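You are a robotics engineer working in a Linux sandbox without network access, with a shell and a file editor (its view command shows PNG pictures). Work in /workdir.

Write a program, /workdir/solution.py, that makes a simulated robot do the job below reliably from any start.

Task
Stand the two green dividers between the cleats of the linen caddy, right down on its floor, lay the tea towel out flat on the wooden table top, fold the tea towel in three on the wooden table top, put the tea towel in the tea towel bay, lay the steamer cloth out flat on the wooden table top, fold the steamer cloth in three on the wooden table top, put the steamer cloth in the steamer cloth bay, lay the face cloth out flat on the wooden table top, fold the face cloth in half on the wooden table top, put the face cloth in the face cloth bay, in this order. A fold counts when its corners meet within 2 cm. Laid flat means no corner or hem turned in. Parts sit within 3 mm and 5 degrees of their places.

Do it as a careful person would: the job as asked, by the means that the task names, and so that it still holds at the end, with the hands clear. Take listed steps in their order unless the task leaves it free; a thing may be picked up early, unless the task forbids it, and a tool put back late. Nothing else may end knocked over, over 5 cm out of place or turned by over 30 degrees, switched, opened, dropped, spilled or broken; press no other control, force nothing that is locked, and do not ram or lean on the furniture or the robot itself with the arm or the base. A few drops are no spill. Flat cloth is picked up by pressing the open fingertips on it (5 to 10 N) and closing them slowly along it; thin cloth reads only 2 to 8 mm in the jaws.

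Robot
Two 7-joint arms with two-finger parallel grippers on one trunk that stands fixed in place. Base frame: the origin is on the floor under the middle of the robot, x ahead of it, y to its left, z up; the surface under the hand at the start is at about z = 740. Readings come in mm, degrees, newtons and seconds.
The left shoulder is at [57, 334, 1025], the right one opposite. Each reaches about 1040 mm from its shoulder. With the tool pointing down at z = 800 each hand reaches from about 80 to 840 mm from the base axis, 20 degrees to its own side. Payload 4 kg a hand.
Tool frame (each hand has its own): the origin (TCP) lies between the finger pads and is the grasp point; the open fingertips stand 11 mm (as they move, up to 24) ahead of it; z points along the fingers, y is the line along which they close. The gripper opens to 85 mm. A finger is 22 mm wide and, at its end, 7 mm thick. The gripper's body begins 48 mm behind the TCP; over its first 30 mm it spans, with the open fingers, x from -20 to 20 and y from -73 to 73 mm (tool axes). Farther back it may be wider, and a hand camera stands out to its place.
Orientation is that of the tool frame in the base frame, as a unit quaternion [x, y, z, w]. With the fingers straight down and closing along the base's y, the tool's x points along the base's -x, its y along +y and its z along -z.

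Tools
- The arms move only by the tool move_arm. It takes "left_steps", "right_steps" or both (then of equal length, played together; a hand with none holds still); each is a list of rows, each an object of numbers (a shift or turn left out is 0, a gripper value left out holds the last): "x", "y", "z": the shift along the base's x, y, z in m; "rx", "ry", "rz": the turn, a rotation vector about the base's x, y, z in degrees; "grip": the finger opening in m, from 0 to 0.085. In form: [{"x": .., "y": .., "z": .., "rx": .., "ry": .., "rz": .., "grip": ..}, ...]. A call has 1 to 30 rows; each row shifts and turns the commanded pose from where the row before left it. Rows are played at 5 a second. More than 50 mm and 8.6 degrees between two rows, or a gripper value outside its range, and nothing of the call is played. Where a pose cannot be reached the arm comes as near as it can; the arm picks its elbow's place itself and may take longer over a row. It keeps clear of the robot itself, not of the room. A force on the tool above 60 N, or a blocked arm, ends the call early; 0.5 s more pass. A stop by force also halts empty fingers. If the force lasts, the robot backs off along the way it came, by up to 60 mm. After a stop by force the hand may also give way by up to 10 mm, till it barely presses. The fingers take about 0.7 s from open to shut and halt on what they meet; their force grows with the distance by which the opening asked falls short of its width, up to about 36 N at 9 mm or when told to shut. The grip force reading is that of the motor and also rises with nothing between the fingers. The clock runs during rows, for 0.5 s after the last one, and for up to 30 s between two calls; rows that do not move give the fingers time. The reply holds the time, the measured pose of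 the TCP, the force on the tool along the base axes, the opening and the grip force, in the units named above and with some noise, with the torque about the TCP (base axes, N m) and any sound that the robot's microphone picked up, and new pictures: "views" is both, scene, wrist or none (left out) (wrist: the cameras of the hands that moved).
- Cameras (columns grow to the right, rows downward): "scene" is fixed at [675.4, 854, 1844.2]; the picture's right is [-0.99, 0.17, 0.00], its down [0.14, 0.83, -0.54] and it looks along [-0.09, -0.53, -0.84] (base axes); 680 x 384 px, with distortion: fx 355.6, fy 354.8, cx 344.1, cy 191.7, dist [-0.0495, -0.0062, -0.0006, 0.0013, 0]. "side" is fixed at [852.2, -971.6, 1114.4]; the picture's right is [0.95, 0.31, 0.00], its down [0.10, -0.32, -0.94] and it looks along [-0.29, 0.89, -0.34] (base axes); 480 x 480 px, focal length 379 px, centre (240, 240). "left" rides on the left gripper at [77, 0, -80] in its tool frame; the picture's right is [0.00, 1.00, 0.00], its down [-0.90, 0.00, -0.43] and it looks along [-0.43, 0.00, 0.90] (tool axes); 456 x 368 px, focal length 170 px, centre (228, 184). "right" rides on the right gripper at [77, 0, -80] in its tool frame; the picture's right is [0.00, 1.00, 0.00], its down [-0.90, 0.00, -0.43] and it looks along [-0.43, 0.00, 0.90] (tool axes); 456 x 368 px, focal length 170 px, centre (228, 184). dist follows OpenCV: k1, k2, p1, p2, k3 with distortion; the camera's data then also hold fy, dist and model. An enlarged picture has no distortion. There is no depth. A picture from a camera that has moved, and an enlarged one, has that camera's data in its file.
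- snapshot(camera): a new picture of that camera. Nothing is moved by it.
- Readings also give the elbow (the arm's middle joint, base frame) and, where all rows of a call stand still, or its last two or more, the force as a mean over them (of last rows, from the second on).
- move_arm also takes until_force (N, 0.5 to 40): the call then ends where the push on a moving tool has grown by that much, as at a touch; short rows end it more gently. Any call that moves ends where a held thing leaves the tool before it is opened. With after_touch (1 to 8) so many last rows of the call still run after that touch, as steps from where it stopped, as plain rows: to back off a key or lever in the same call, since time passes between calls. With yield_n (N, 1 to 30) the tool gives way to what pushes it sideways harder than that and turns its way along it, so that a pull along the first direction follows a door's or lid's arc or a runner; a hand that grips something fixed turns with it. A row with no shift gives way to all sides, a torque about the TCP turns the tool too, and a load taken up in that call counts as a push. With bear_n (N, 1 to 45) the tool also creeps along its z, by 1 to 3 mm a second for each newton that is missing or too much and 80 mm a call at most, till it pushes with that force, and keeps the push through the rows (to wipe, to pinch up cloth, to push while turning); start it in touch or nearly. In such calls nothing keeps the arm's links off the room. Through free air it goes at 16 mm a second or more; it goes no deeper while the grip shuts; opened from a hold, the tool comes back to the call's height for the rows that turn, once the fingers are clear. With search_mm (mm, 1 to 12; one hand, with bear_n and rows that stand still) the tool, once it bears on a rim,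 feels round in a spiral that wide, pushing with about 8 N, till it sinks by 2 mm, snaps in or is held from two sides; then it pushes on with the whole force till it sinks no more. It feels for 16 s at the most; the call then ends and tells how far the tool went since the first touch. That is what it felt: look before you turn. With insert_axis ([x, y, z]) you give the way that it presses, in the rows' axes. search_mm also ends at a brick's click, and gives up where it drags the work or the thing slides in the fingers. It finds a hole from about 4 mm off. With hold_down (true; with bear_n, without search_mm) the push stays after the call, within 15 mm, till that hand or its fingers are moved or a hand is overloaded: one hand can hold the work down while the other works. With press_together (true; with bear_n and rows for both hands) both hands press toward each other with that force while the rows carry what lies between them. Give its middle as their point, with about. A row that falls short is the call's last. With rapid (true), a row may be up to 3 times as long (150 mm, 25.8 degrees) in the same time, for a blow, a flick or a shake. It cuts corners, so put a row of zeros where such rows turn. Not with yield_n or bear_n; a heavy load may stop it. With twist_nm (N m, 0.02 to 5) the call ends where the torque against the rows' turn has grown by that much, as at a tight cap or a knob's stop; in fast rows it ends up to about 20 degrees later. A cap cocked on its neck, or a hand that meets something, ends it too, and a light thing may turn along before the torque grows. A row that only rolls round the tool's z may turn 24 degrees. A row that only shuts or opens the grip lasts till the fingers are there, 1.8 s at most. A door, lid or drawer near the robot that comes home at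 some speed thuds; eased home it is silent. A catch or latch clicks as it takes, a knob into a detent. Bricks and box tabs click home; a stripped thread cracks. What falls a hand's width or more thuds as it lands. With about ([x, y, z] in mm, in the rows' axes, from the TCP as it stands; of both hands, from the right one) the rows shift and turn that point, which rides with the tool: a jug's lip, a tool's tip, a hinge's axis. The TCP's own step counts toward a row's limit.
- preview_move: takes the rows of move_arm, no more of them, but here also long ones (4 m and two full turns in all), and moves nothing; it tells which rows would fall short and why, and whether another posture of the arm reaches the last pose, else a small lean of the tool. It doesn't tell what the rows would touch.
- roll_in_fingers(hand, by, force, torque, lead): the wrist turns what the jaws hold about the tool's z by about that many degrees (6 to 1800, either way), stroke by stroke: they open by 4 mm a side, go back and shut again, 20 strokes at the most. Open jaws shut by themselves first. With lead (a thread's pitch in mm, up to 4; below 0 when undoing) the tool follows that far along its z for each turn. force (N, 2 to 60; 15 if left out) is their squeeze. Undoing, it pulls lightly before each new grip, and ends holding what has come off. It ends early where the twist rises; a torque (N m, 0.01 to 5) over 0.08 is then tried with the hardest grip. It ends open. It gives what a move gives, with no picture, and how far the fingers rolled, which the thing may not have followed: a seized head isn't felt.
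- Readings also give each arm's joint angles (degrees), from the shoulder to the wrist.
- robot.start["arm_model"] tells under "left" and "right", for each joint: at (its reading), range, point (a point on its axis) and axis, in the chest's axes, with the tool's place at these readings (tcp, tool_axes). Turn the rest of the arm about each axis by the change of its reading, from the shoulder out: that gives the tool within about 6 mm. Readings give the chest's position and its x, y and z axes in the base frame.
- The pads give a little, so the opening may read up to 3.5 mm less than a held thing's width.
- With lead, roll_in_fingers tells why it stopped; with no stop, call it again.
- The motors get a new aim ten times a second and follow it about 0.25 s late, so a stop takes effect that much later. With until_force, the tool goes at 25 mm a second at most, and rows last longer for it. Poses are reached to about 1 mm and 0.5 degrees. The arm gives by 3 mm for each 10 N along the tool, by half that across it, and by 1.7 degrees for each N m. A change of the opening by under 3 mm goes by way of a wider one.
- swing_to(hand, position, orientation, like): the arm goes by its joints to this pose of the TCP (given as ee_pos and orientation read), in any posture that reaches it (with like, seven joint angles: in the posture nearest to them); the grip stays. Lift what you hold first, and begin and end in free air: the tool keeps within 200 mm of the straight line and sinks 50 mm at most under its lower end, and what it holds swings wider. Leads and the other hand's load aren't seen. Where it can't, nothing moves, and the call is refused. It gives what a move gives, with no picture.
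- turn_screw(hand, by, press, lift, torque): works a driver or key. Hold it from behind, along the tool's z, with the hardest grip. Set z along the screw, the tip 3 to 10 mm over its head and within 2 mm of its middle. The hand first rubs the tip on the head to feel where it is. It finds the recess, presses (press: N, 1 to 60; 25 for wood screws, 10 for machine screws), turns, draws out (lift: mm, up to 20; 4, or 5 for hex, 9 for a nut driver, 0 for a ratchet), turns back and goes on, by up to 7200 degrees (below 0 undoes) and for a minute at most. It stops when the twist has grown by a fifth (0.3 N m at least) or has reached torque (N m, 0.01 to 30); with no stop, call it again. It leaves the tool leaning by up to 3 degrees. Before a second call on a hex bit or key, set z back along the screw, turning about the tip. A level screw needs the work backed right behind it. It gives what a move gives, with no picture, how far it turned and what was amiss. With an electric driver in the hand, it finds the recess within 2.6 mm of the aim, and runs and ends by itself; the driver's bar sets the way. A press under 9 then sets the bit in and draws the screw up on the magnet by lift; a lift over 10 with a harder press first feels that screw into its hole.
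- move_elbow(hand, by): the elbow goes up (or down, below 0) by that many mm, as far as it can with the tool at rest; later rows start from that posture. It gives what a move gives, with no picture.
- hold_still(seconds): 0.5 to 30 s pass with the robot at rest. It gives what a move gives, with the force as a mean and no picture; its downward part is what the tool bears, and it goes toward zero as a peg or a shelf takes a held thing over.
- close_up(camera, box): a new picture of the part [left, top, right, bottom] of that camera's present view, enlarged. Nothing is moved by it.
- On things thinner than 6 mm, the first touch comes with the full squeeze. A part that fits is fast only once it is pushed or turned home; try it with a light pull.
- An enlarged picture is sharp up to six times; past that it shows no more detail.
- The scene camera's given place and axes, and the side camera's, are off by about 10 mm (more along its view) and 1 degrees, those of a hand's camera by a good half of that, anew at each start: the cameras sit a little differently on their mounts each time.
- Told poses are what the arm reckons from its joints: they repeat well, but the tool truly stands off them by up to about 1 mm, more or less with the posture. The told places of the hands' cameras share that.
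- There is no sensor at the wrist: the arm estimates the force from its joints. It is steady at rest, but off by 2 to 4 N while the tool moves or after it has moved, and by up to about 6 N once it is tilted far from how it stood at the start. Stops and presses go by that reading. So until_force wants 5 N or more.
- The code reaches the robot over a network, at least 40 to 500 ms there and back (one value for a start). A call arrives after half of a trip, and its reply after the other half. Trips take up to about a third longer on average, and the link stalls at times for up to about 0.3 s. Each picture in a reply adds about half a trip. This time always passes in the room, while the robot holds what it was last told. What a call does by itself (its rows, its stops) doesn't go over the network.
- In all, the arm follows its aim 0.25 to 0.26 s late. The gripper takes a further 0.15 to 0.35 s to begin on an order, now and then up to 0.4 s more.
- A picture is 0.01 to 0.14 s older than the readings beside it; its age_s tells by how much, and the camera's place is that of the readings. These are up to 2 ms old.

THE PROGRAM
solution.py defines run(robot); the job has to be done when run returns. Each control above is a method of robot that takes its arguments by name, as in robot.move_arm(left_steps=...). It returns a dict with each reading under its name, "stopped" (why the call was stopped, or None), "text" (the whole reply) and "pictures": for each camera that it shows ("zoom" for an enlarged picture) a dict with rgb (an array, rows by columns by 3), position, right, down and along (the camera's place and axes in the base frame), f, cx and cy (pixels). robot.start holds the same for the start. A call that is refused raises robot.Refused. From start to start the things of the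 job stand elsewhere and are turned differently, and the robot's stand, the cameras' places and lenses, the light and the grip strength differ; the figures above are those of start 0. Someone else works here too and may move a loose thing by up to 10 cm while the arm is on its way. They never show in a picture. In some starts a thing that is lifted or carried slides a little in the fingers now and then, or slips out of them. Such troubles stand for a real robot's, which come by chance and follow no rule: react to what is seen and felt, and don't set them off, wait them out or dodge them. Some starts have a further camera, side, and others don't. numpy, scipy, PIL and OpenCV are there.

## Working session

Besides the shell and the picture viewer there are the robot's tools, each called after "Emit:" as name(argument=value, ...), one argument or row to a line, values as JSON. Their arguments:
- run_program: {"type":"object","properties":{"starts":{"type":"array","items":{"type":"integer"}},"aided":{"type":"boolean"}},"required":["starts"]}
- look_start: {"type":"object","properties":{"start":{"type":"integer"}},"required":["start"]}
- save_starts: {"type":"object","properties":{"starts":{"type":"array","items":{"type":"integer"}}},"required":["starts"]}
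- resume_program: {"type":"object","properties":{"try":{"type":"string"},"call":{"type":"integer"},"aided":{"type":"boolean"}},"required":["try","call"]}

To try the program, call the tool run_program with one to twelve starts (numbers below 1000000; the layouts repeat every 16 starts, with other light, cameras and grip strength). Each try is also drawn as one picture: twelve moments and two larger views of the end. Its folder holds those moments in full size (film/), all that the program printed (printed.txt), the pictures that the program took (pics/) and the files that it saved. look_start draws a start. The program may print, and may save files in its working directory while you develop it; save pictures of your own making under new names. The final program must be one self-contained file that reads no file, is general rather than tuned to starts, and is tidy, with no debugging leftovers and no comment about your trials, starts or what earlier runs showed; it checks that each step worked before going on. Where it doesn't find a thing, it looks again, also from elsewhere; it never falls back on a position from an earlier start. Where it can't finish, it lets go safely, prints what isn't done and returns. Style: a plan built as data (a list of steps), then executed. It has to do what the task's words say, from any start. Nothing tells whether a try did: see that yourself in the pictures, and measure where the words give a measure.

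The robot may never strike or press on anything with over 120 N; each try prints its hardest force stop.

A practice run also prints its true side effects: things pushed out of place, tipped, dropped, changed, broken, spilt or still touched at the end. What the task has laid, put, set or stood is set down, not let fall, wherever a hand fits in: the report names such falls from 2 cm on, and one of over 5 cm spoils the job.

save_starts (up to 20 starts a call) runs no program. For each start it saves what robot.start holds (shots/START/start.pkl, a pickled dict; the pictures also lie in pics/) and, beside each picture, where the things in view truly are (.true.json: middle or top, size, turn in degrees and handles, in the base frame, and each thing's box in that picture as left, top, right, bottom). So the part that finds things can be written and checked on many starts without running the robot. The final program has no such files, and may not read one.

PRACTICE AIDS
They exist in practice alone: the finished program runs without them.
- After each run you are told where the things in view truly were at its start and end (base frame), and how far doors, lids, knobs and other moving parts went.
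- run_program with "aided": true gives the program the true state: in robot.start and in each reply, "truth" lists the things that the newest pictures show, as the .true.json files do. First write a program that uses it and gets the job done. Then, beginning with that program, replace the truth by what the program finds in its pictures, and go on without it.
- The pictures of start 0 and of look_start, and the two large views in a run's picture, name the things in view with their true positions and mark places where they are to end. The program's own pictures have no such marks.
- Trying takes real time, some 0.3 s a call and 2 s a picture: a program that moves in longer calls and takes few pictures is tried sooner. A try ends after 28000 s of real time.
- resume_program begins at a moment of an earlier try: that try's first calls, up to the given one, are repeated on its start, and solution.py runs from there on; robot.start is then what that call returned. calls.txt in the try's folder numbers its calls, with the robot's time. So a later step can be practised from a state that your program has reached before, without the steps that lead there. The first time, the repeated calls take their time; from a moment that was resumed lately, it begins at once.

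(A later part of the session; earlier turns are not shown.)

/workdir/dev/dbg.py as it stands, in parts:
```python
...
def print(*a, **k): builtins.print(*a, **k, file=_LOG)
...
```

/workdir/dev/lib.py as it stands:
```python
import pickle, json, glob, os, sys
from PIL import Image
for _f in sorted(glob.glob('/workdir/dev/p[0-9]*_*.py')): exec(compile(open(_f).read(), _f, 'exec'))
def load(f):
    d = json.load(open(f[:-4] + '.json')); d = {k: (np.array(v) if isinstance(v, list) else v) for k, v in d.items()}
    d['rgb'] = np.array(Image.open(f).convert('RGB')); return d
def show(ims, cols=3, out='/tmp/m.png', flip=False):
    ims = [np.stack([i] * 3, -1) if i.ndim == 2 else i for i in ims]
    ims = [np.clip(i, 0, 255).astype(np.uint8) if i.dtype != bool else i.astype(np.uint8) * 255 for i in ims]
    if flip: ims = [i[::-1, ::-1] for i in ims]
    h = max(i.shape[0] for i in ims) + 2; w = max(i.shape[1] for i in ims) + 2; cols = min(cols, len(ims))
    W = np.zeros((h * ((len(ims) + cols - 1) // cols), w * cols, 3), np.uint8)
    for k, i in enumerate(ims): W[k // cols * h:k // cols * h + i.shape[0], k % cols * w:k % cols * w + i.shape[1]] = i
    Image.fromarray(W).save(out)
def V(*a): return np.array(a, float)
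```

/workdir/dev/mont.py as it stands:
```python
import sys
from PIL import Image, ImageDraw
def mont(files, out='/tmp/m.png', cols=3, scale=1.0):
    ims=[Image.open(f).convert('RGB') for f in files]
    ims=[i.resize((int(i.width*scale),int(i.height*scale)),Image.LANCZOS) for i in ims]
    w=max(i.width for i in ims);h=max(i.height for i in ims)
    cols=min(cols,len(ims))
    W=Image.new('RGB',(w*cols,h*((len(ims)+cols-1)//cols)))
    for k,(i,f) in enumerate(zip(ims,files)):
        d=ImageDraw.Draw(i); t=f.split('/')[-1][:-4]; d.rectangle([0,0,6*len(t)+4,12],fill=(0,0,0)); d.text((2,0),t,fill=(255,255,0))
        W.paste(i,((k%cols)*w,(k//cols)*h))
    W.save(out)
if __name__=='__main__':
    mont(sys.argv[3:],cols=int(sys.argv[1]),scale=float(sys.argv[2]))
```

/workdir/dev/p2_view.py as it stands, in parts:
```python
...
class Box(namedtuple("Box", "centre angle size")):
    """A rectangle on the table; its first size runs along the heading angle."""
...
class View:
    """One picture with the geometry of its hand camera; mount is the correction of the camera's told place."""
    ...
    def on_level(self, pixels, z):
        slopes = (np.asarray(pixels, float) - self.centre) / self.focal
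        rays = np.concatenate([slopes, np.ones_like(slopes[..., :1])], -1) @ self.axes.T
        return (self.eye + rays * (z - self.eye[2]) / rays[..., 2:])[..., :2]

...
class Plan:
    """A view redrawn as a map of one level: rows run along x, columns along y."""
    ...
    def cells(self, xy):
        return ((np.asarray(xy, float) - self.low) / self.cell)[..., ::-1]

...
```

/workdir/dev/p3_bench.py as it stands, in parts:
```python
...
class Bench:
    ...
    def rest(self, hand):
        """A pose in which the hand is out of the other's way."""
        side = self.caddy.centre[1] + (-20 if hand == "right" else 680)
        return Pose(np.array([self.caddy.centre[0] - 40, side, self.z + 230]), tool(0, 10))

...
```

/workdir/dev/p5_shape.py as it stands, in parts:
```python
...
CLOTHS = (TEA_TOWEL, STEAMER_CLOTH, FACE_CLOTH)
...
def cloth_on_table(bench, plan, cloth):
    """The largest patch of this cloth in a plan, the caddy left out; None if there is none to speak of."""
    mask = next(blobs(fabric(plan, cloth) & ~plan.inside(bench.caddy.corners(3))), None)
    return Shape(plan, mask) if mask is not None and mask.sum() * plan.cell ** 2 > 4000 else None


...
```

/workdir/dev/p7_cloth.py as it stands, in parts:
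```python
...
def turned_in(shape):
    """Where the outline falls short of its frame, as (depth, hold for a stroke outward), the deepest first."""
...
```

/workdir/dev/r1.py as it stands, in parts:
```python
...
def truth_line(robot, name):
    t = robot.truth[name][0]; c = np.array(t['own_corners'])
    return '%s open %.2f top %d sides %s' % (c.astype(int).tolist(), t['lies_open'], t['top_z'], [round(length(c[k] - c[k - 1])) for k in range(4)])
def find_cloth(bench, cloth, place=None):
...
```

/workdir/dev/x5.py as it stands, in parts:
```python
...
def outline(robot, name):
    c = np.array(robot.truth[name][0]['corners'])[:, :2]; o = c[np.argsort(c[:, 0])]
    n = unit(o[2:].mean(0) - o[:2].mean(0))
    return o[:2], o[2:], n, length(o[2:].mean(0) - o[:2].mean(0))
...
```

View /tmp/m.png

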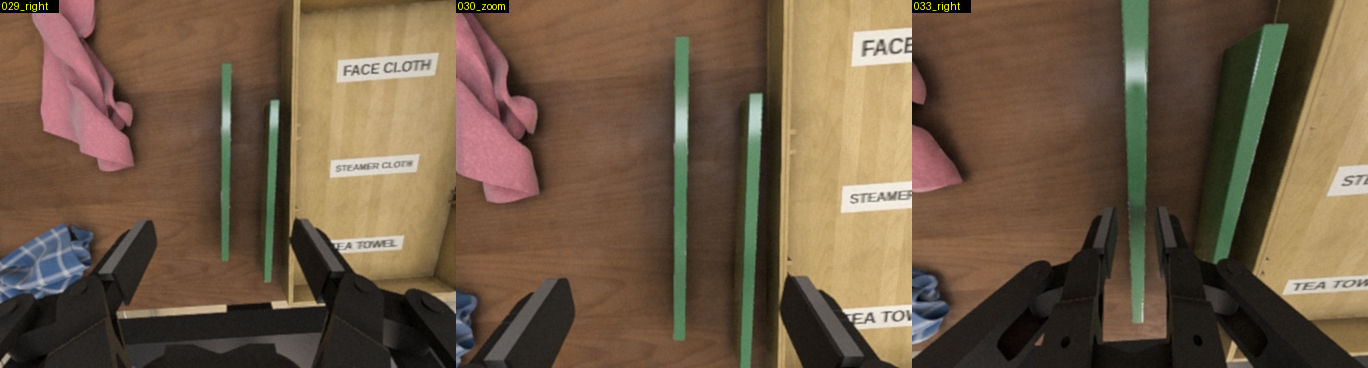

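```bash
cd /workdir; for k in 6 7 10; do echo == $k; awk '/o1[0-9]\.[0-9]\/[345]/ && /R \[/ {print} /STOP/{if(p)print "STOP"} {p=/o1[0-9]\.[0-9]\/[345]/} /^(TROUBLE|DONE)/{print}' runs/017_start$k/log.txt | sed 's/ j\[.*//; s/real=[0-9]* move_arm//; s/{.until_force.: /u/' | head -36 | cut -c1-90; done
```

```text
== 6
DONE far
TROUBLE near the divider did not go down between the cleats
TROUBLE near the caddy is not to be found
TROUBLE near the caddy is not to be found
TROUBLE lay_flat the arm did not get there: out of reach
== 7
  #31 t=56.5  2  R [558.3, -18.5, 787.9] F[-1.4, 0.3, -0.6] o11.9/44
  #32 t=60.3  15  R [652.2, -262.8, 844.9] F[-0.6, 0.7, 0.0] o11.9/44
  #33 t=61.4  2  R [652.3, -262.7, 844.8] F[-0.2, 0.8, -0.4] o11.9/45
  #34 t=62.7  3 u12} R [653.0, -261.4, 834.0] F[-1.2, 1.6, 1.2] o11.9/45
  #35 t=63.7  2 u12} R [653.0, -256.5, 831.5] F[-0.7, -1.5, -0.5] o11.9/45
  #36 t=64.6  1 u12} R [652.4, -256.3, 833.5] F[-0.9, -2.1, -1.7] o11.9/45
  #37 t=65.4  1 u12} R [653.1, -257.8, 832.2] F[-1.0, -0.9, -1.0] o11.9/45
  #38 t=66.5  2 u12} R [653.3, -259.4, 824.3] F[0.2, -2.2, 3.9] o11.9/44
  #39 t=68.1  3 u12} R [639.5, -257.8, 820.1] F[-0.5, -0.4, 1.6] o15.5/44
STOP
  #40 t=71.8  15  R [559.3, -19.4, 802.2] F[-1.0, -0.2, 1.9] o11.9/45
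  #41 t=73.2  4 u7} R [559.1, -19.6, 795.1] F[-0.2, 0.6, 0.4] o11.9/45
STOP
TROUBLE far the divider did not go down between the cleats
TROUBLE far the caddy is not to be found
TROUBLE far the caddy is not to be found
TROUBLE near the caddy is not to be found
TROUBLE near the caddy is not to be found
TROUBLE near the caddy is not to be found
== 10
  #30 t=58.5  2  R [466.8, 24.8, 787.9] F[0.1, -0.6, -0.1] o11.9/41
  #31 t=61.6  12  R [551.2, -261.8, 844.6] F[0.7, 1.5, -0.5] o11.9/41
  #32 t=62.6  2  R [551.5, -261.6, 845.2] F[0.9, 1.4, -1.0] o11.9/41
  #33 t=63.9  3 u12} R [550.9, -261.6, 832.3] F[2.1, 1.4, 0.2] o11.9/41
  #34 t=65.0  2 u12} R [550.9, -256.9, 833.5] F[1.9, -3.0, 0.5] o11.9/41
  #35 t=65.8  1 u12} R [551.1, -255.4, 832.2] F[0.8, -2.5, -0.8] o11.9/41
  #36 t=66.7  1 u12} R [552.1, -256.2, 831.5] F[1.8, -0.8, -0.7] o11.9/41
  #37 t=67.8  2 u12} R [551.8, -256.4, 822.8] F[4.1, 2.2, 0.9] o11.9/41
  #38 t=69.1  3 u12} R [536.6, -258.1, 819.4] F[5.5, -1.7, 1.4] o14.3/40
  #39 t=70.3  2 u12} R [536.6, -258.1, 819.3] F[2.9, -0.5, 2.0] o14.3/41
STOP
  #40 t=73.4  12  R [470.1, 26.8, 819.3] F[-1.2, -2.9, 25.3] o11.9/41
  #41 t=74.5  7 u7} R [469.8, 26.9, 820.6] F[1.2, 1.8, -0.8] o11.9/41
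STOP
TROUBLE far the divider did not go down between the cleats
TROUBLE far the caddy is not to be found
TROUBLE far the caddy is not to be found
TROUBLE near the caddy is not to be found
TROUBLE near the caddy is not to be found
TROUBLE near the caddy is not to be found
```

```bash
cd /workdir; ls runs/002_start0/pics/*zoom.png runs/003_start0/pics/*zoom.png runs/004_start0/pics/*zoom.png 2>/dev/null | sed 's/runs.//' | tr '\n' ' '; for k in 0 1 2 3 4 5 6 9 26 27 28 29; do echo -n "$k: "; cat runs/004_start$k/printed.txt | tail -2 | cut -c1-150 | tr '\n' ' '; echo; done; cat dev/e3.py | head -50
```

```text
002_start0/pics/002_zoom.png 002_start0/pics/003_zoom.png 002_start0/pics/004_zoom.png 002_start0/pics/006_zoom.png 002_start0/pics/007_zoom.png 002_start0/pics/010_zoom.png 002_start0/pics/011_zoom.png 003_start0/pics/005_zoom.png 003_start0/pics/008_zoom.png 003_start0/pics/010_zoom.png 003_start0/pics/013_zoom.png 003_start0/pics/015_zoom.png 003_start0/pics/016_zoom.png 003_start0/pics/021_zoom.png 004_start0/pics/023_zoom.png 004_start0/pics/027_zoom.png 0:      ! right hand out of reach, approached as far as the arm can: row 1 (row 1: joint 6, 7 at its end (1 is at the shoulder); short by 11.0 mm and 8.0   #21 t=33.0 real=67 move_arm 18  R [514.5, -200.5, 830.7] F[-0.9, -1.3, 0.9] o85.1/0 j[-23, 64, -77, 97, 65, 76, 22] 
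1:      ! right hand out of reach, approached as far as the arm can: row 1 (row 1: joint 6, 7 at its end (1 is at the shoulder); short by 14.0 mm and 8.0   #21 t=32.2 real=76 move_arm 20  R [466.6, -50.2, 829.9] F[-0.4, -0.1, 0.3] o85.2/0 j[-2, 64, -74, 92, 63, 75, 7] 
2:      ! right hand out of reach, approached as far as the arm can: row 1 (row 1: joint 6, 7 at its end (1 is at the shoulder); short by 14.0 mm and 8.0   #21 t=33.3 real=74 move_arm 21  R [416.6, -99.2, 829.3] F[-0.7, 0.1, 1.9] o85.2/0 j[-8, 59, -75, 106, 62, 69, 2] 
3:      ! right hand out of reach, approached as far as the arm can: row 1 (row 1: joint 6, 7 at its end (1 is at the shoulder); short by 11.0 mm and 8.0   #21 t=34.6 real=77 move_arm 18  R [517.8, -200.3, 830.2] F[0.1, 1.8, -0.6] o85.1/0 j[-23, 65, -78, 96, 66, 76, 22] 
4:      ! right hand out of reach, approached as far as the arm can: row 1 (row 1: joint 6, 7 at its end (1 is at the shoulder); short by 12.0 mm and 8.0   #21 t=36.8 real=77 move_arm 18  R [515.9, -200.2, 830.3] F[0.0, -1.7, 1.6] o85.1/0 j[-23, 68, -81, 97, 68, 80, 20] 
5:      ! right hand out of reach, approached as far as the arm can: row 1 (row 1: joint 6, 7 at its end (1 is at the shoulder); short by 12.0 mm and 8.0   #21 t=35.6 real=80 move_arm 19  R [464.5, -149.5, 829.9] F[-1.0, -0.4, -0.4] o85.2/0 j[-17, 63, -78, 103, 65, 74, 10] 
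6:      ! right hand out of reach, approached as far as the arm can: row 1 (row 1: joint 6, 7 at its end (1 is at the shoulder); short by 12.0 mm and 8.0   #21 t=29.2 real=65 move_arm 18  R [516.7, -199.4, 831.0] F[1.6, -2.3, 1.4] o85.2/0 j[-22, 64, -77, 96, 65, 75, 22] 
9:      ! right hand out of reach, approached as far as the arm can: row 1 (row 1: joint 6, 7 at its end (1 is at the shoulder); short by 13.0 mm and 8.0   #21 t=33.5 real=74 move_arm 18  R [515.2, -100.6, 829.7] F[0.2, -1.7, -0.2] o85.1/0 j[-9, 68, -78, 89, 67, 80, 15] 
26:      ! right hand out of reach, approached as far as the arm can: row 1 (row 1: joint 6, 7 at its end (1 is at the shoulder); short by 13.0 mm and 8.0   #21 t=36.7 real=76 move_arm 20  R [418.0, -199.9, 829.3] F[-1.4, -0.1, -0.7] o85.2/0 j[-26, 60, -80, 115, 65, 70, 8] 
27:      ! right hand out of reach, approached as far as the arm can: row 1 (row 1: joint 6, 7 at its end (1 is at the shoulder); short by 14.0 mm and 8.0   #21 t=42.1 real=85 move_arm 21  R [415.7, -99.1, 829.0] F[-0.1, -0.3, -0.4] o85.2/0 j[-9, 59, -75, 107, 62, 69, 2] 
28:      ! right hand out of reach, approached as far as the arm can: row 1 (row 1: joint 6, 7 at its end (1 is at the shoulder); short by 13.0 mm and 8.0   #21 t=33.5 real=80 move_arm 18  R [517.2, -101.3, 829.4] F[0.9, 0.0, 0.3] o85.2/0 j[-9, 68, -78, 89, 67, 80, 15] 
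29:      ! right hand out of reach, approached as far as the arm can: row 1 (row 1: joint 6, 7 at its end (1 is at the shoulder); short by 12.0 mm and 8.0   #21 t=38.2 real=81 move_arm 19  R [466.3, -149.3, 830.1] F[-0.4, 0.2, -0.2] o85.2/0 j[-17, 63, -78, 102, 65, 74, 11] 
def run(robot):
    robot = Spy(robot)
    a = Arms(robot)
    log = []
    def shot(h, box=None):
        r = robot.snapshot(camera=h) if box is None else robot.close_up(camera=h, box=box)
        log.append((h, a.measured(h).pos, a.measured(h).rot.as_quat(), list(r['pictures'].values())[0], a.opening(h)))
    for h, y in (('left', 400), ('right', -250)):
        try:
            a.swing(h, Pose(V(520, y, 1130), tool(0, 15)))
        except robot.Refused as e:
            print('REFUSED', e)
    shot('left'); shot('right')
    robot.snapshot(camera='scene')
    c = np.array(robot.truth['linen caddy'][0]['centre'])
    L = c[:2] + [-50, 620]
    for k, (yaw, pitch, d, z) in enumerate([(0, 20, (-40, 0), 950), (100, 0, (0, 0), 1000), (-100, 0, (0, 0), 930), (0, 0, (0, 0), 860)]):
        a.move({'right': Pose(at(c[:2] + d, z), tool(yaw, pitch)), 'left': Pose(at(L + d, z), tool(yaw, pitch))}, speed=600)
        shot('left'); shot('right')
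    a.move({'right': Pose(at(c[:2] + [-100, 150], 860), tool(0, 0))})
    shot('right'); shot('right', [152, 60, 304, 182])
    a.move({'right': Pose(at(c[:2] + [-68, 60], 830), tool(90, 0))})
    shot('right'); shot('right', [152, 0, 304, 122])
    pickle.dump((log, robot.truth), open('cal.pkl', 'wb'))
```

```bash
cd /workdir; python3 dev/mont.py 3 1 runs/003_start0/pics/0{05,08,10,13,15,16}_zoom.png; cat runs/003_start0/printed.txt | cut -c1-130 | head -40; ls runs/005_start0 runs/006_start0;  grep -h -c . runs/006_start*/printed.txt | tr '\n' ' '
```

```text
    tea towel [[360.0, 509.0, 759.0], [326.0, 453.0, 741.0], [536.0, 284.0, 741.0], [403.0, 390.0, 768.0]] 0.26 797.0
2 [524.02148815 293.02857983] 52.993521493639776
move 7 rows real 6.3 clock 2.2 None [('left', [524.0, 293.1, 819.6], [-0.5, 0.9, -0.2], 39.6), ('right', [449.4, -299.5, 1050.2], 
clock: 2.2
left_ee_pos: [524.0, 293.1, 819.6]
left_orientation: [-0.446, 0.895, 0.001, -0.002]
left_force: [-0.5, 0.9, -0.2]
left_wrist_torque: [-0.13, -0.18, 0.16]
left_opening: 39.6
left_finger_force: 0.0
left_joint angles: [-18.2, 43.0, -35.7, 99.3, 31.9, 48.6, 95.0]
left_elbow: [328.1, 425.2, 1335.1]
right_ee_pos: [449.4, -299.5, 1050.2]
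right_orientation: [0.0, 1.0, 0.001, 0.001]
right_force: [-0.6, 0.2, -1.1]
right_wrist_torque: [-0.08, 0.06, 0.13]
right_opening: 85.1
right_finger_force: 0.1
right_joint angles: [-19.5, 14.1, -30.3, 91.6, 7.2, 76.2, 168.2]
right_elbow: [151.9, -368.9, 1434.2]
left joints allow a turn about the tool's z of: [110.0, -350.0]
right joints allow a turn about the tool's z of: [360.0, -10.0]
chest position: [-0.1, 0.0, 1024.8]
chest axes: [[1.0, -0.0001, 0.0], [0.0001, 1.0, 0.0], [0.0, 0.0, 1.0]]
move 2 rows real 2.7 clock 3.2 None [('left', [524.3, 292.3, 770.1], [-0.8, 0.7, 1.2], 39.6)]
move 7 rows real 6.3 clock 5.2 stopped in row 6 (left hand): the force on the tool changed by as much as was asked; the commanded 
clock: 5.2
left_ee_pos: [524.4, 293.2, 763.5]
left_orientation: [-0.445, 0.895, 0.001, -0.002]
left_force: [-1.6, 0.6, 1.4]
left_wrist_torque: [-0.05, -0.3, 0.12]
left_opening: 40.0
left_finger_force: 0.2
left_joint angles: [-15.6, 48.3, -31.5, 101.1, 36.1, 41.4, 91.6]
left_elbow: [358.9, 420.2, 1307.2]
right_ee_pos: [449.8, -299.1, 1050.0]
right_orientation: [0.0, 1.0, 0.0, 0.0]
right_force: [-1.3, -1.1, -0.6]
right_wrist_torque: [0.11, -0.03, 0.06]
right_opening: 85.1
runs/005_start0:
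calls.txt
film
film.png
log.txt
pics
printed.txt
solution.py

runs/006_start0:
calls.txt
film
film.png
log.txt
pics
printed.txt
solution.py
2 6 3 3 3 5 3 2 3 5 5 2 
```

View /tmp/m.png

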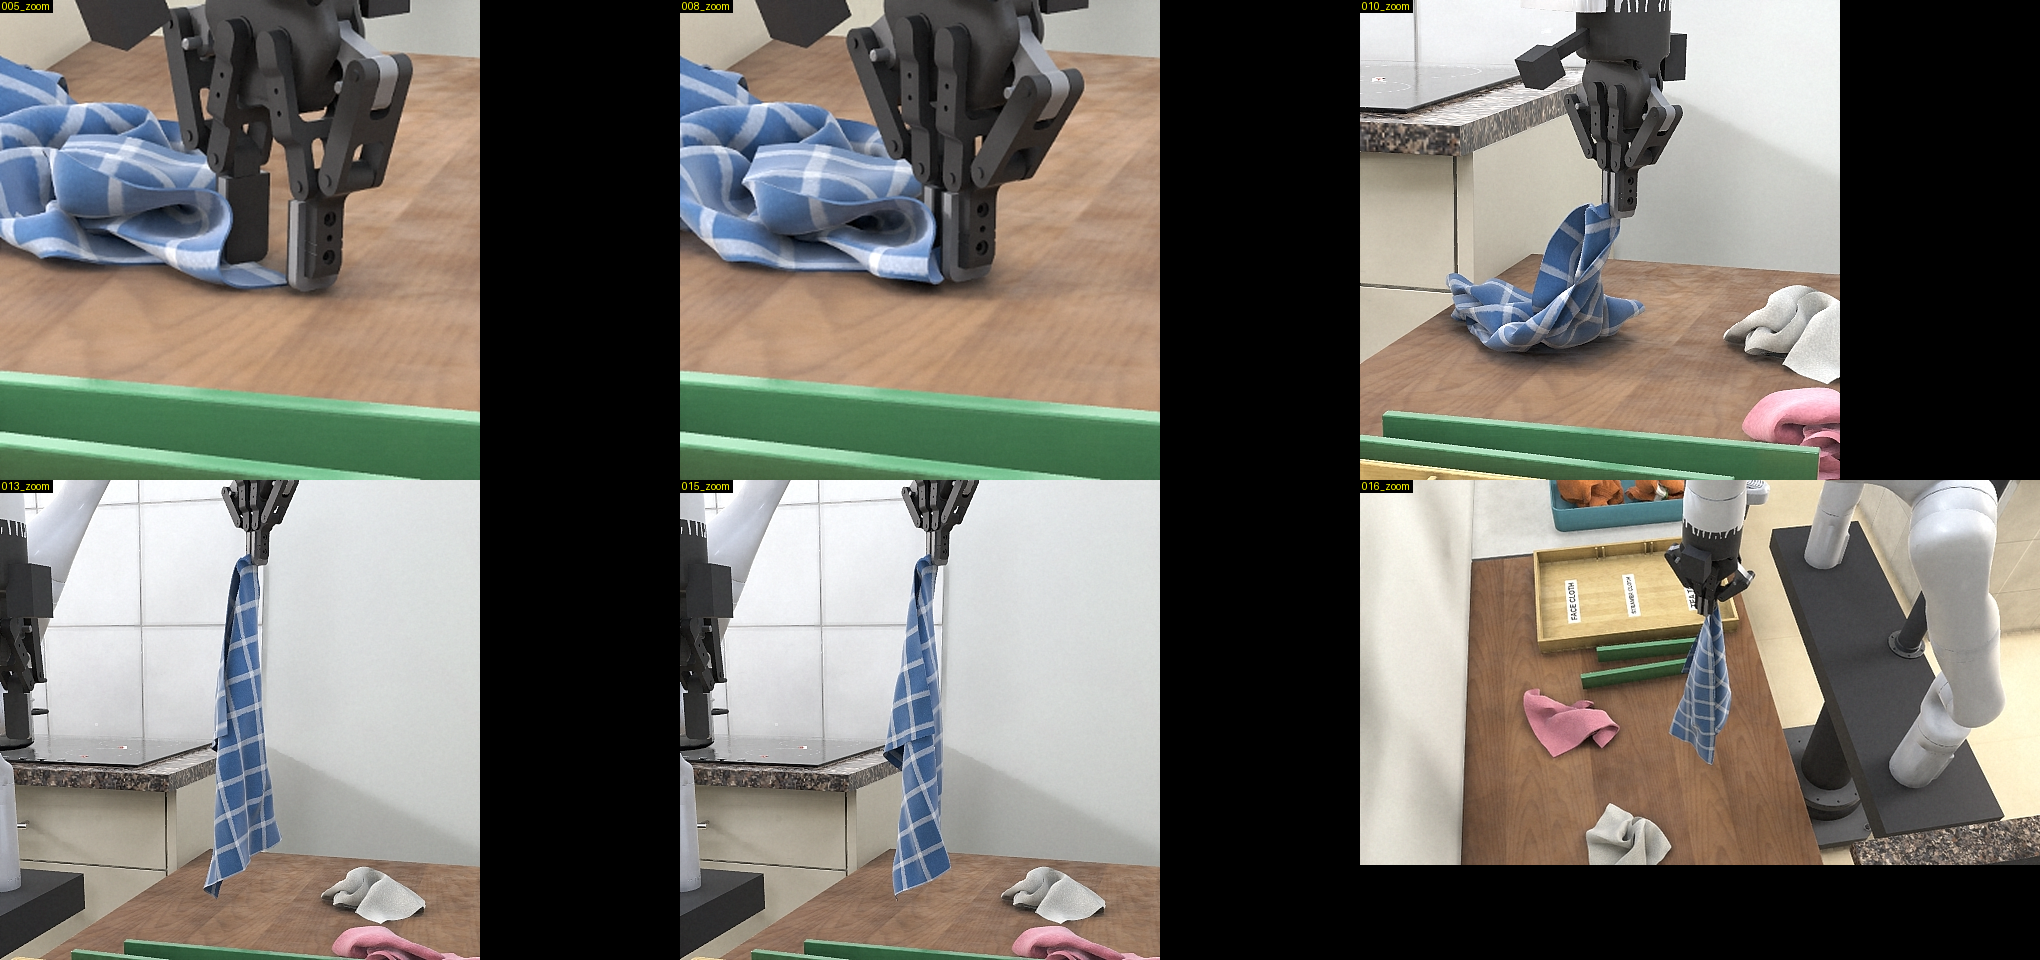

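```bash
cd /workdir; ls runs/004_start0/pics/*.png | tail -6 | tr '\n' ' '; python3 dev/mont.py 3 1 runs/004_start0/pics/0{22_right,23_zoom,27_zoom}.png; for k in 0 1 2 3 4 5; do echo "-- $k"; grep -E "TROUBLE|seat|DONE|until_force': 1[0-9]" runs/005_start$k/log.txt | sed 's/ j\[.*//; s/real=[0-9]* move_arm//' | head -4| cut -c1-110; done
```

```text
runs/004_start0/pics/019_left.png runs/004_start0/pics/020_right.png runs/004_start0/pics/022_right.png runs/004_start0/pics/023_zoom.png runs/004_start0/pics/026_right.png runs/004_start0/pics/027_zoom.png -- 0
  #9 t=28.2  10 {'until_force': 10} R [651.6, -260.1, 808.7] F[0.0, -1.4, 1.3] o11.8/36
  #15 t=42.8  10 {'until_force': 10} R [522.6, -259.5, 789.8] F[-1.7, -1.0, 6.4] o11.8/36
-- 1
  #9 t=27.4  10 {'until_force': 10} R [602.7, -111.0, 825.9] F[-0.2, 0.6, -0.4] o12.0/45
  #15 t=41.0  10 {'until_force': 10} R [473.4, -109.7, 790.4] F[-1.5, -1.4, 8.0] o12.0/44
-- 2
  #9 t=28.6  10 {'until_force': 10} R [554.6, -158.7, 811.6] F[0.6, 0.7, 1.4] o12.0/42
  #15 t=42.0  10 {'until_force': 10} R [422.8, -158.9, 810.9] F[-1.2, 2.9, -0.6] o12.0/42
-- 3
  #9 t=30.5  10 {'until_force': 10} R [653.7, -260.5, 810.9] F[-0.4, 0.6, 2.9] o11.9/41
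  #15 t=45.2  10 {'until_force': 10} R [523.2, -260.7, 789.8] F[-2.8, -0.5, 6.1] o11.9/41
-- 4
  #9 t=29.4  10 {'until_force': 10} R [652.9, -259.9, 790.2] F[-2.2, -2.6, 6.1] o12.2/45
  #15 t=45.3  10 {'until_force': 10} R [522.1, -261.7, 810.4] F[-0.2, -2.8, 1.4] o12.2/45
-- 5
  #9 t=29.5  10 {'until_force': 10} R [602.5, -210.9, 810.8] F[0.6, -2.4, -2.5] o12.0/33
  #15 t=43.6  10 {'until_force': 10} R [473.2, -210.6, 809.2] F[0.1, -3.4, 1.4] o12.0/33
```

View /tmp/m.png

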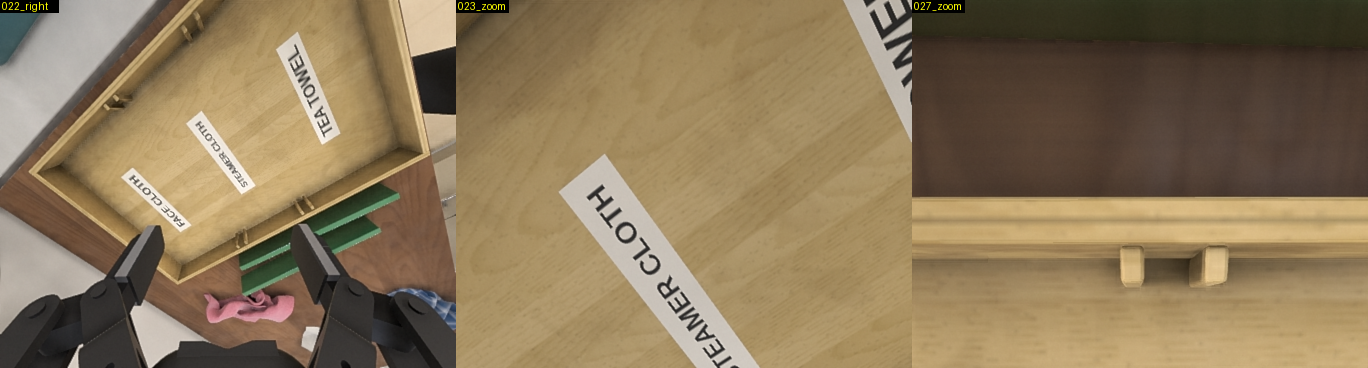

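```bash
cd /workdir; cat > /tmp/a.py <<'EOF'
exec(open('/workdir/dev/lib.py').read())
p=load('runs/004_start0/pics/027_zoom.png'); v=View(p,np.zeros(6)); print(v.eye,p['along'],p['f'])
for name,px,zs in (('wall outer',(250,197),(785,)),('wall inner top',(250,243),(785,)),('floor junction',(250,260),(746,)),('cleat back',(220,246),(766,775,779,782)),('L cleat l',(208,266),(766,779)),('L cleat r',(231,266),(766,779)),('R cleat l',(292,266),(766,779)),('R cleat r',(316,266),(766,779)),('cleat front',(220,287),(766,779)),('R cleat foot l',(277,270),(746,))):
    print(name,[np.round(v.on_level(px,z),1).tolist() for z in zs])
im=p['rgb'][180:310,170:350]; im=cv2.resize(im,None,fx=4,fy=4,interpolation=cv2.INTER_CUBIC)
q=load('runs/004_start0/pics/022_right.png')['rgb'][70:130,80:150]; q=cv2.resize(q,None,fx=8,fy=8,interpolation=cv2.INTER_CUBIC)
show([im,q],2)
EOF
python3 /tmp/a.py
```

```text
[ 514.3 -123.9  909.4] [ 0.0033 -0.4354 -0.9003] 510.5
wall outer [[519.2, -104.3]]
wall inner top [[519.4, -112.3]]
floor junction [[521.0, -112.7]]
cleat back [[512.9, -111.1], [513.0, -111.9], [513.0, -112.3], [513.0, -112.6]]
L cleat l [[509.9, -115.4], [510.3, -116.1]]
L cleat r [[515.6, -115.4], [515.5, -116.1]]
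R cleat l [[530.6, -115.3], [529.1, -116.1]]
R cleat r [[536.5, -115.3], [534.4, -116.1]]
cleat front [[512.8, -119.9], [513.0, -120.3]]
R cleat foot l [[528.7, -115.1]]
```

View /tmp/m.png

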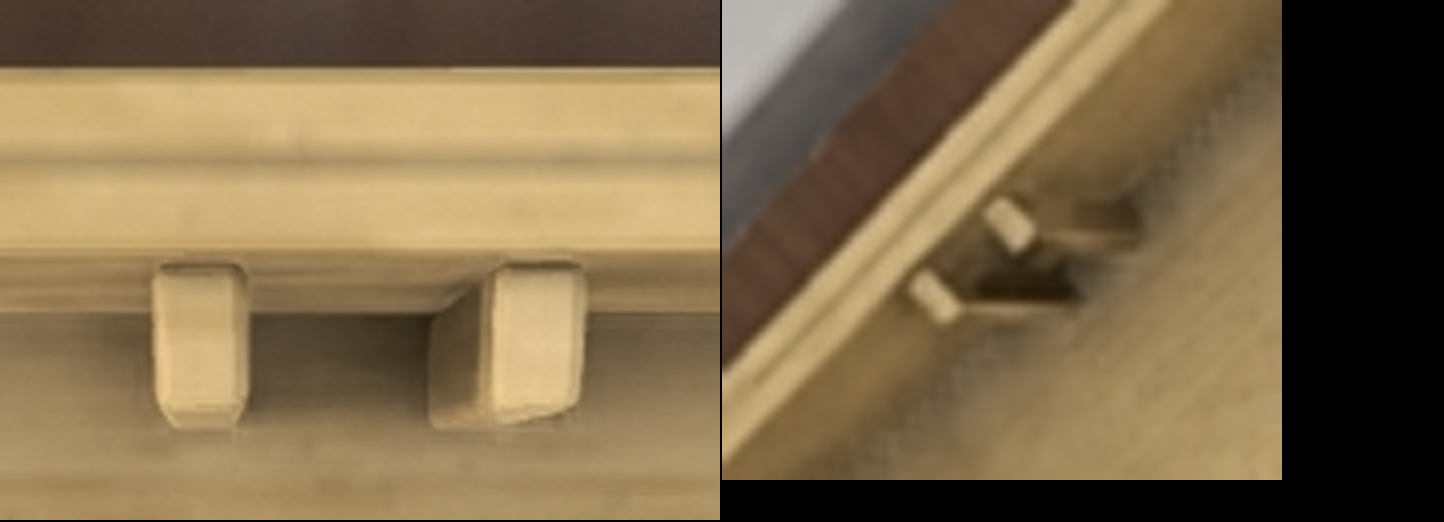

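```bash
cd /workdir; for k in 0 2 3 5 8 9; do echo "== $k"; grep -B4 -m1 "TROUBLE lay_flat the arm" runs/017_start$k/log.txt | sed 's/real=[0-9]* move_arm//; s/ F\[[^]]*\]//g; s/hand out of reach, approached as far as the arm can//' | cut -c1-230; done
```

```text
== 0
  #116 t=192.6  14  L [530.5, 91.8, 1123.5] o85.1/0 j[21, 28, -15, 57, 10, 92, -33] | R [543.9, -280.5, 968.7] o25.5/0 j[-10, 23, -23, 95, 13, 54, -17]
LOOK 2 tea towel area 0.43 sides [275. 183. 440. 157.] fault 100 [[421, 131, 741], [467, 58, 744], [797, 97, 749], [595, 66, 741]] open 0.39 top 770 sides [186, 86, 332, 205]
  #119 t=197.4  12  L [771.4, 113.9, 867.7] o38.1/0 j[14, 78, -22, 2, 15, 96, 41] | R [429.3, 121.6, 858.8] o37.7/0 j[36, 51, -33, 71, 30, 66, -9]
     ! left : row 11 (row 11: joint 4 at its end (1 is at the shoulder); short by 13.0 mm and 2.0 degrees)
TROUBLE lay_flat the arm did not get there: out of reach
== 2
  #118 t=186.5  10  L [446.9, 193.4, 1122.8] o85.2/0 j[12, 10, -11, 81, 4, 84, -23] | R [445.4, -180.3, 970.5] o22.0/0 j[43, 13, 23, 108, -2, 50, -20]
LOOK 2 face cloth area 0.86 sides [183. 217. 227. 264.] fault 8 [[515, 69, 789], [568, 258, 756], [340, 311, 748], [400, 96, 745]] open 0.76 top 789 sides [126, 199, 234, 223]
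  #121 t=191.5  16  L [347.6, 305.9, 861.7] o40.8/0 j[2, 13, 0, 135, -6, 28, -54] | R [558.1, 216.1, 866.0] o41.2/0 j[42, 78, -6, 2, -7, 97, 52]
     ! right : row 15 (row 15: joint 4 at its end (1 is at the shoulder); short by 26.0 mm and 6.0 degrees)
TROUBLE lay_flat the arm did not get there: out of reach
== 3
  #204 t=371.5  10  L [516.3, 98.4, 1123.5] o85.1/0 j[25, 25, -6, 61, 5, 90, -30] | R [544.8, -280.1, 970.5] o43.6/0 j[5, 21, -2, 95, 2, 53, -8]
LOOK 10 tea towel area 1.08 sides [383. 255. 386. 254.] fault 10 [[351, -23, 749], [356, 223, 741], [735, 217, 743], [722, -21, 741]] open 0.99 top 757 sides [371, 246, 379, 238]
  #207 t=375.8  12  L [732.3, 212.7, 858.8] o32.3/0 j[6, 67, -14, 28, 10, 88, 42] | R [718.3, -29.3, 864.0] o32.3/0 j[22, 78, -15, 1, 10, 100, 42]
     ! right : row 11 (row 11: joint 4 at its end (1 is at the shoulder); short by 16.0 mm and 3.0 degrees)
TROUBLE lay_flat the arm did not get there: out of reach
== 5
LOOK 0 face cloth area 0.41 sides [243. 110. 261. 166.] fault 66 [[565, 260, 743], [632, 195, 751], [805, 211, 743], [634, 334, 744]] open 0.39 top 784 sides [101, 94, 174, 211]
  #90 t=143.9  20  L [769.1, 221.8, 909.9] o34.8/0 j[8, 75, -75, 7, 78, 102, 102] | R [550.8, 159.4, 881.0] o34.8/0 j[50, 53, 6, 54, 1, 63, -18]
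     STOP stopped in row 17 (left hand): the arm was blocked (arm near the other arm); the commanded pose is now the mea
     ! right : row 17 (row 17: the arm would meet the other arm; short by 27.0 mm and 2.0 degrees)
TROUBLE lay_flat the arm did not get there: stopped in row 17 (left hand): the arm was blocked (arm near the other arm); the commanded pose is now the measured one
== 8
  #104 t=206.5  14  L [479.1, 94.7, 1124.1] o85.2/0 j[18, 21, -20, 67, 10, 89, -37] | R [545.5, -279.4, 970.2] o26.4/0 j[-8, 23, -21, 95, 12, 54, -17]
LOOK 1 face cloth area 0.48 sides [833. 492. 265. 222.] fault 510 [[471, 190, 747], [402, 7, 746], [493, 180, 754], [691, 94, 750]] open 0.45 top 802 sides [240, 196, 196, 216]
  #107 t=213.1  20  L [462.1, 165.5, 873.6] o40.8/0 j[16, 27, -8, 107, 5, 42, -82] | R [655.9, 74.6, 868.6] o41.2/0 j[40, 79, -30, 1, 45, 101, 93]
     ! right : row 18 (row 18: joint 4 at its end (1 is at the shoulder); short by 14.0 mm and 4.0 degrees)
TROUBLE lay_flat the arm did not get there: out of reach
== 9
LOOK 5 tea towel area 0.42 sides [275. 182. 365. 202.] fault 104 [[554, 212, 752], [763, 183, 741], [561, 169, 782], [474, 300, 741]] open 0.35 top 795 sides [119, 211, 207, 163]
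  #162 t=266.5  14  L [784.1, 205.7, 873.9] o32.0/0 j[4, 78, -56, 4, 44, 96, 64] | R [465.5, 237.6, 866.6] o32.0/0 j[58, 57, 15, 48, -16, 69, -128]
     ! left : row 13 (row 13: joint 4 at its end (1 is at the shoulder); short by 19.0 mm and 4.0 degrees)
     ! right : row 13 (row 13: the arm would meet the other arm; short by 29.0 mm and 6.0 degrees)
TROUBLE lay_flat the arm did not get there: out of reach
```

```bash
cd /workdir; cat > dev/looks.py <<'EOF'
exec(open('/workdir/dev/lib.py').read())
def shape_of(d):
    cl=[c for c in CLOTHS if c.name==d['name']][0]
    class B: caddy=Box(*d['caddy'])
    return cl, cloth_on_table(B, Plan(View(d['pic'],d['mount']), d['low'], d['high']-0.4, d['z']+cl.thickness, 0.8), cl)
def draw(d, tag, size=270, half=240):
    cl,s=shape_of(d); m=(s.outline.min(0)+s.outline.max(0))/2; cell=2*half/size
    v=View(d['pic'],d['mount']); p=Plan(v,m-half,m+half,d['z']+cl.thickness,cell/2)
    im=cv2.resize(p.rgb[::-1,::-1],(size,size),interpolation=cv2.INTER_AREA).copy()
    P=lambda xy: tuple(np.int32(np.round((m+half-np.asarray(xy)[:2])[::-1]/cell)).tolist())
    if d['truth']:
        for q in d['truth']['own_corners']: cv2.circle(im,P(q),4,(255,0,0))
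    for acts,op,res in d['acts']:
        for (h,xy,inw),r in zip(acts,res):
            col=(0,255,0) if r>0.5 else (255,255,0)
            cv2.line(im,P(xy),P(xy-inw*max(op,5)),col,1); cv2.circle(im,P(xy),2,col,-1); cv2.putText(im,'%s%.1f'%(h[0],r),P(xy+(6,-6)),0,0.35,col)
    cv2.putText(im,'%s a%.2f o%.2f f%d'%(tag,s.area/cl.length/cl.width,d['truth']['lies_open'] if d['truth'] else 0,turned_in(s)[0][0]),(2,10),0,0.38,(255,255,255))
    cv2.putText(im,'%d,%d'%tuple(m),(2,size-4),0,0.35,(255,255,255))
    return im
if __name__=='__main__':
    ims=[]; size=int(os.environ.get('S',250)); half=int(os.environ.get('H',240))
    for a in sys.argv[2:]:
        r,*rest=a.split(':'); D=pickle.load(open('/workdir/runs/%s_start%s/looks.pkl'%tuple(r.split('/')),'rb'))
        ks=range(len(D)) if not rest else [k for part in rest[0].split(',') for k in (range(int(part.split('-')[0]),min(len(D),int(part.split('-')[-1])+1)))]
        ims+=[draw(D[k],'%s.%d'%(r.split('/')[1],k),size,half) for k in ks]
    show(ims,int(sys.argv[1]))
EOF
S=230 python3 dev/looks.py 7 017/3:0-13 017/1:0-6
```

```text
(no output)
```

View /tmp/m.png

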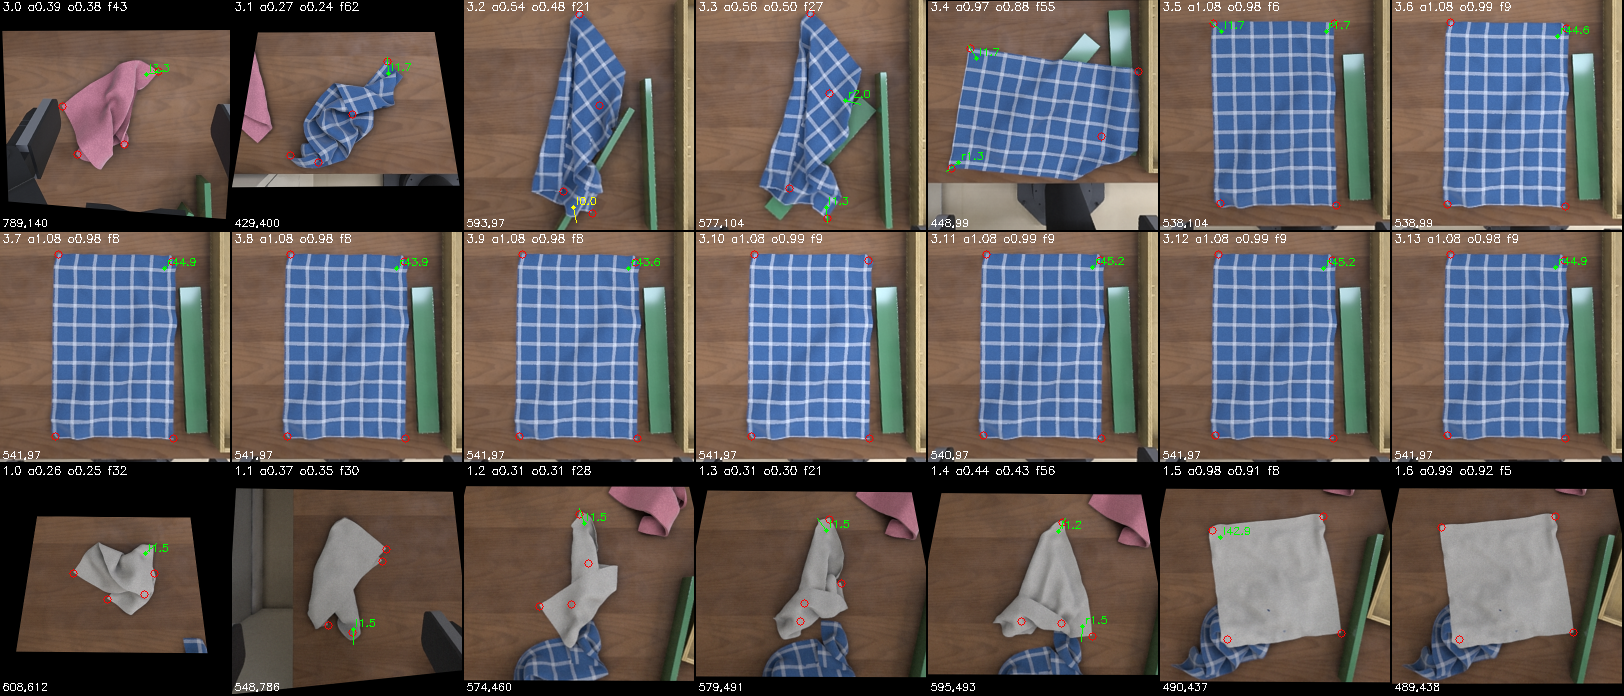

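```bash
cd /workdir; S=220 H=220 python3 dev/looks.py 7 017/2:0-2 017/8:0-1 017/11:0-1 017/9:0-5 017/7:0 017/4 017/0:0-2 017/6:1-2
```

```text
(no output)
```

View /tmp/m.png

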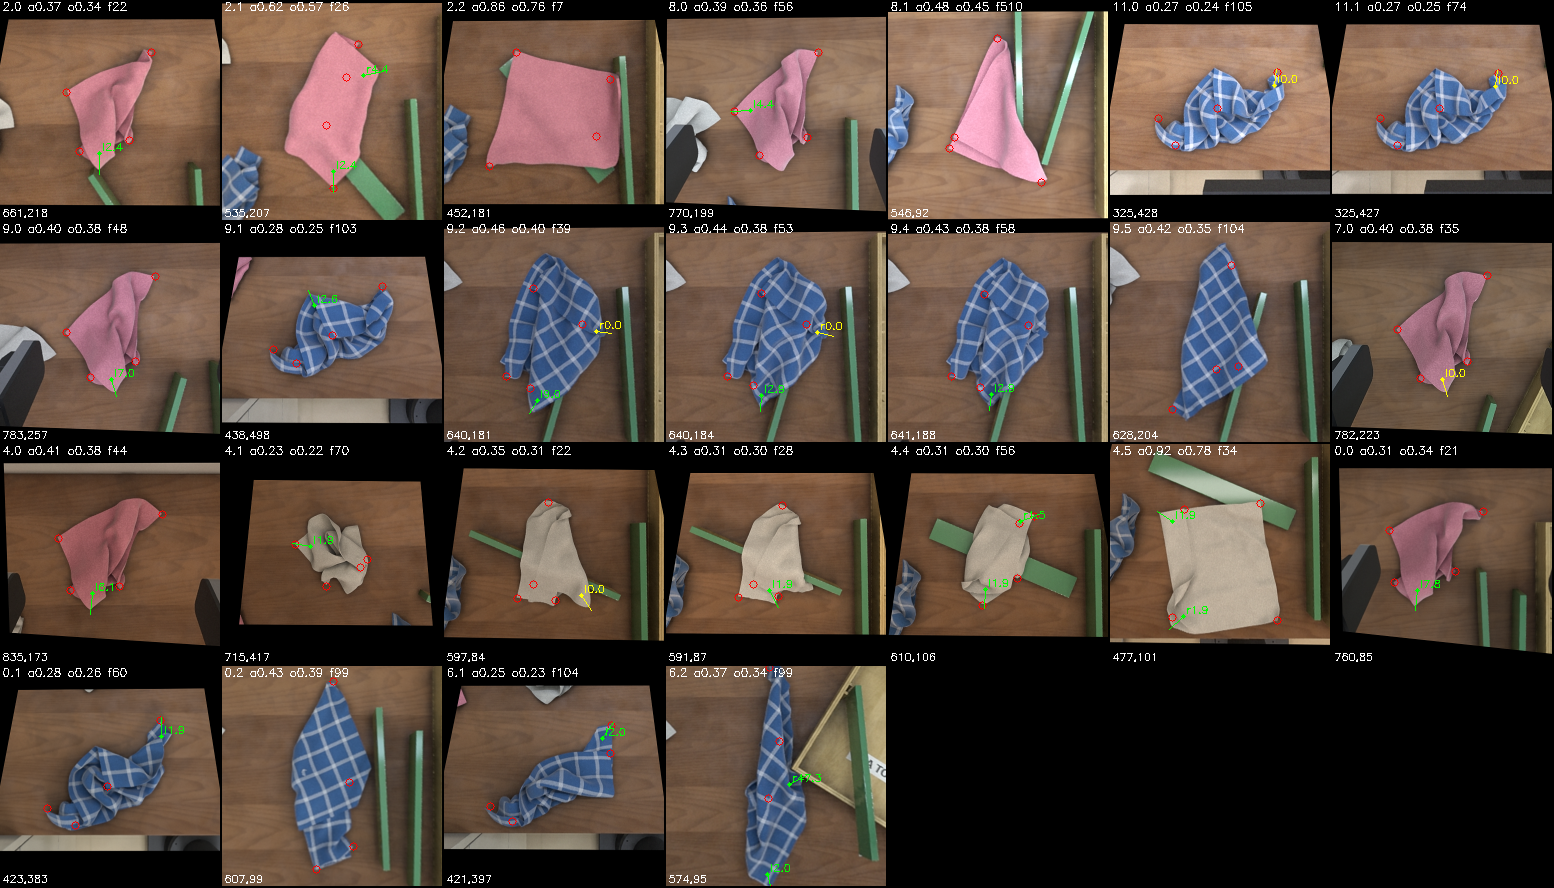

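```bash
cd /workdir; grep LOOK runs/017_start3/log.txt | sed -n '6,8p;11p;28p' | cut -c1-200;  grep LOOK runs/017_start1/log.txt | sed -n '6,7p' | cut -c1-200; cat > /tmp/a.py <<'EOF'
import sys; sys.argv=['']; __name__='x'
exec(open('/workdir/dev/looks.py').read())
ims=[]
for r,k in ((3,5),(3,6),(3,10),(1,6)):
    d=pickle.load(open('/workdir/runs/017_start%d/looks.pkl'%r,'rb'))[k]; cl,s=shape_of(d)
    row=[]
    for c in s.frame:
        p=Plan(View(d['pic'],d['mount']),c-45,c+45,d['z']+2,0.5); im=p.rgb.copy()
        cv2.polylines(im,[np.int32(p.cells(s.frame))],True,(0,255,0))
        for q in d['truth']['own_corners']: cv2.circle(im,tuple(np.int32(p.cells(np.array(q[:2]))).tolist()),2,(255,0,0))
        ims.append(im[::-1,::-1])
show(ims,8)
EOF
python3 /tmp/a.py
```

```text
LOOK 5 tea towel area 1.08 sides [383. 255. 388. 253.] fault 6 [[352, -24, 750], [355, 220, 741], [730, 234, 741], [730, -19, 741]] open 0.98 top 757 sides [378, 244, 375, 253]
LOOK 6 tea towel area 1.08 sides [383. 257. 386. 253.] fault 9 [[348, -22, 749], [353, 224, 741], [732, 218, 743], [720, -25, 741]] open 0.99 top 757 sides [372, 246, 379, 243]
LOOK 7 tea towel area 1.08 sides [382. 255. 387. 253.] fault 9 [[351, -23, 749], [356, 223, 741], [735, 217, 743], [720, -22, 741]] open 0.98 top 757 sides [369, 246, 379, 239]
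LOOK 10 tea towel area 1.08 sides [383. 255. 386. 254.] fault 10 [[351, -23, 749], [356, 223, 741], [735, 217, 743], [722, -21, 741]] open 0.99 top 757 sides [371, 246, 379, 238]
LOOK 27 tea towel area 1.08 sides [383. 253. 386. 253.] fault 9 [[357, -48, 749], [348, 201, 741], [725, 212, 750], [726, -27, 741]] open 0.97 top 758 sides [370, 249, 377, 239]
LOOK 5 steamer cloth area 0.98 sides [253. 243. 247. 244.] fault 8 [[593, 569, 757], [365, 538, 767], [378, 300, 741], [621, 338, 741]] open 0.91 top 780 sides [233, 230, 240, 246]
LOOK 6 steamer cloth area 0.99 sides [252. 244. 248. 246.] fault 5 [[598, 576, 747], [365, 539, 767], [378, 300, 741], [621, 338, 741]] open 0.92 top 780 sides [239, 237, 241, 246]
```

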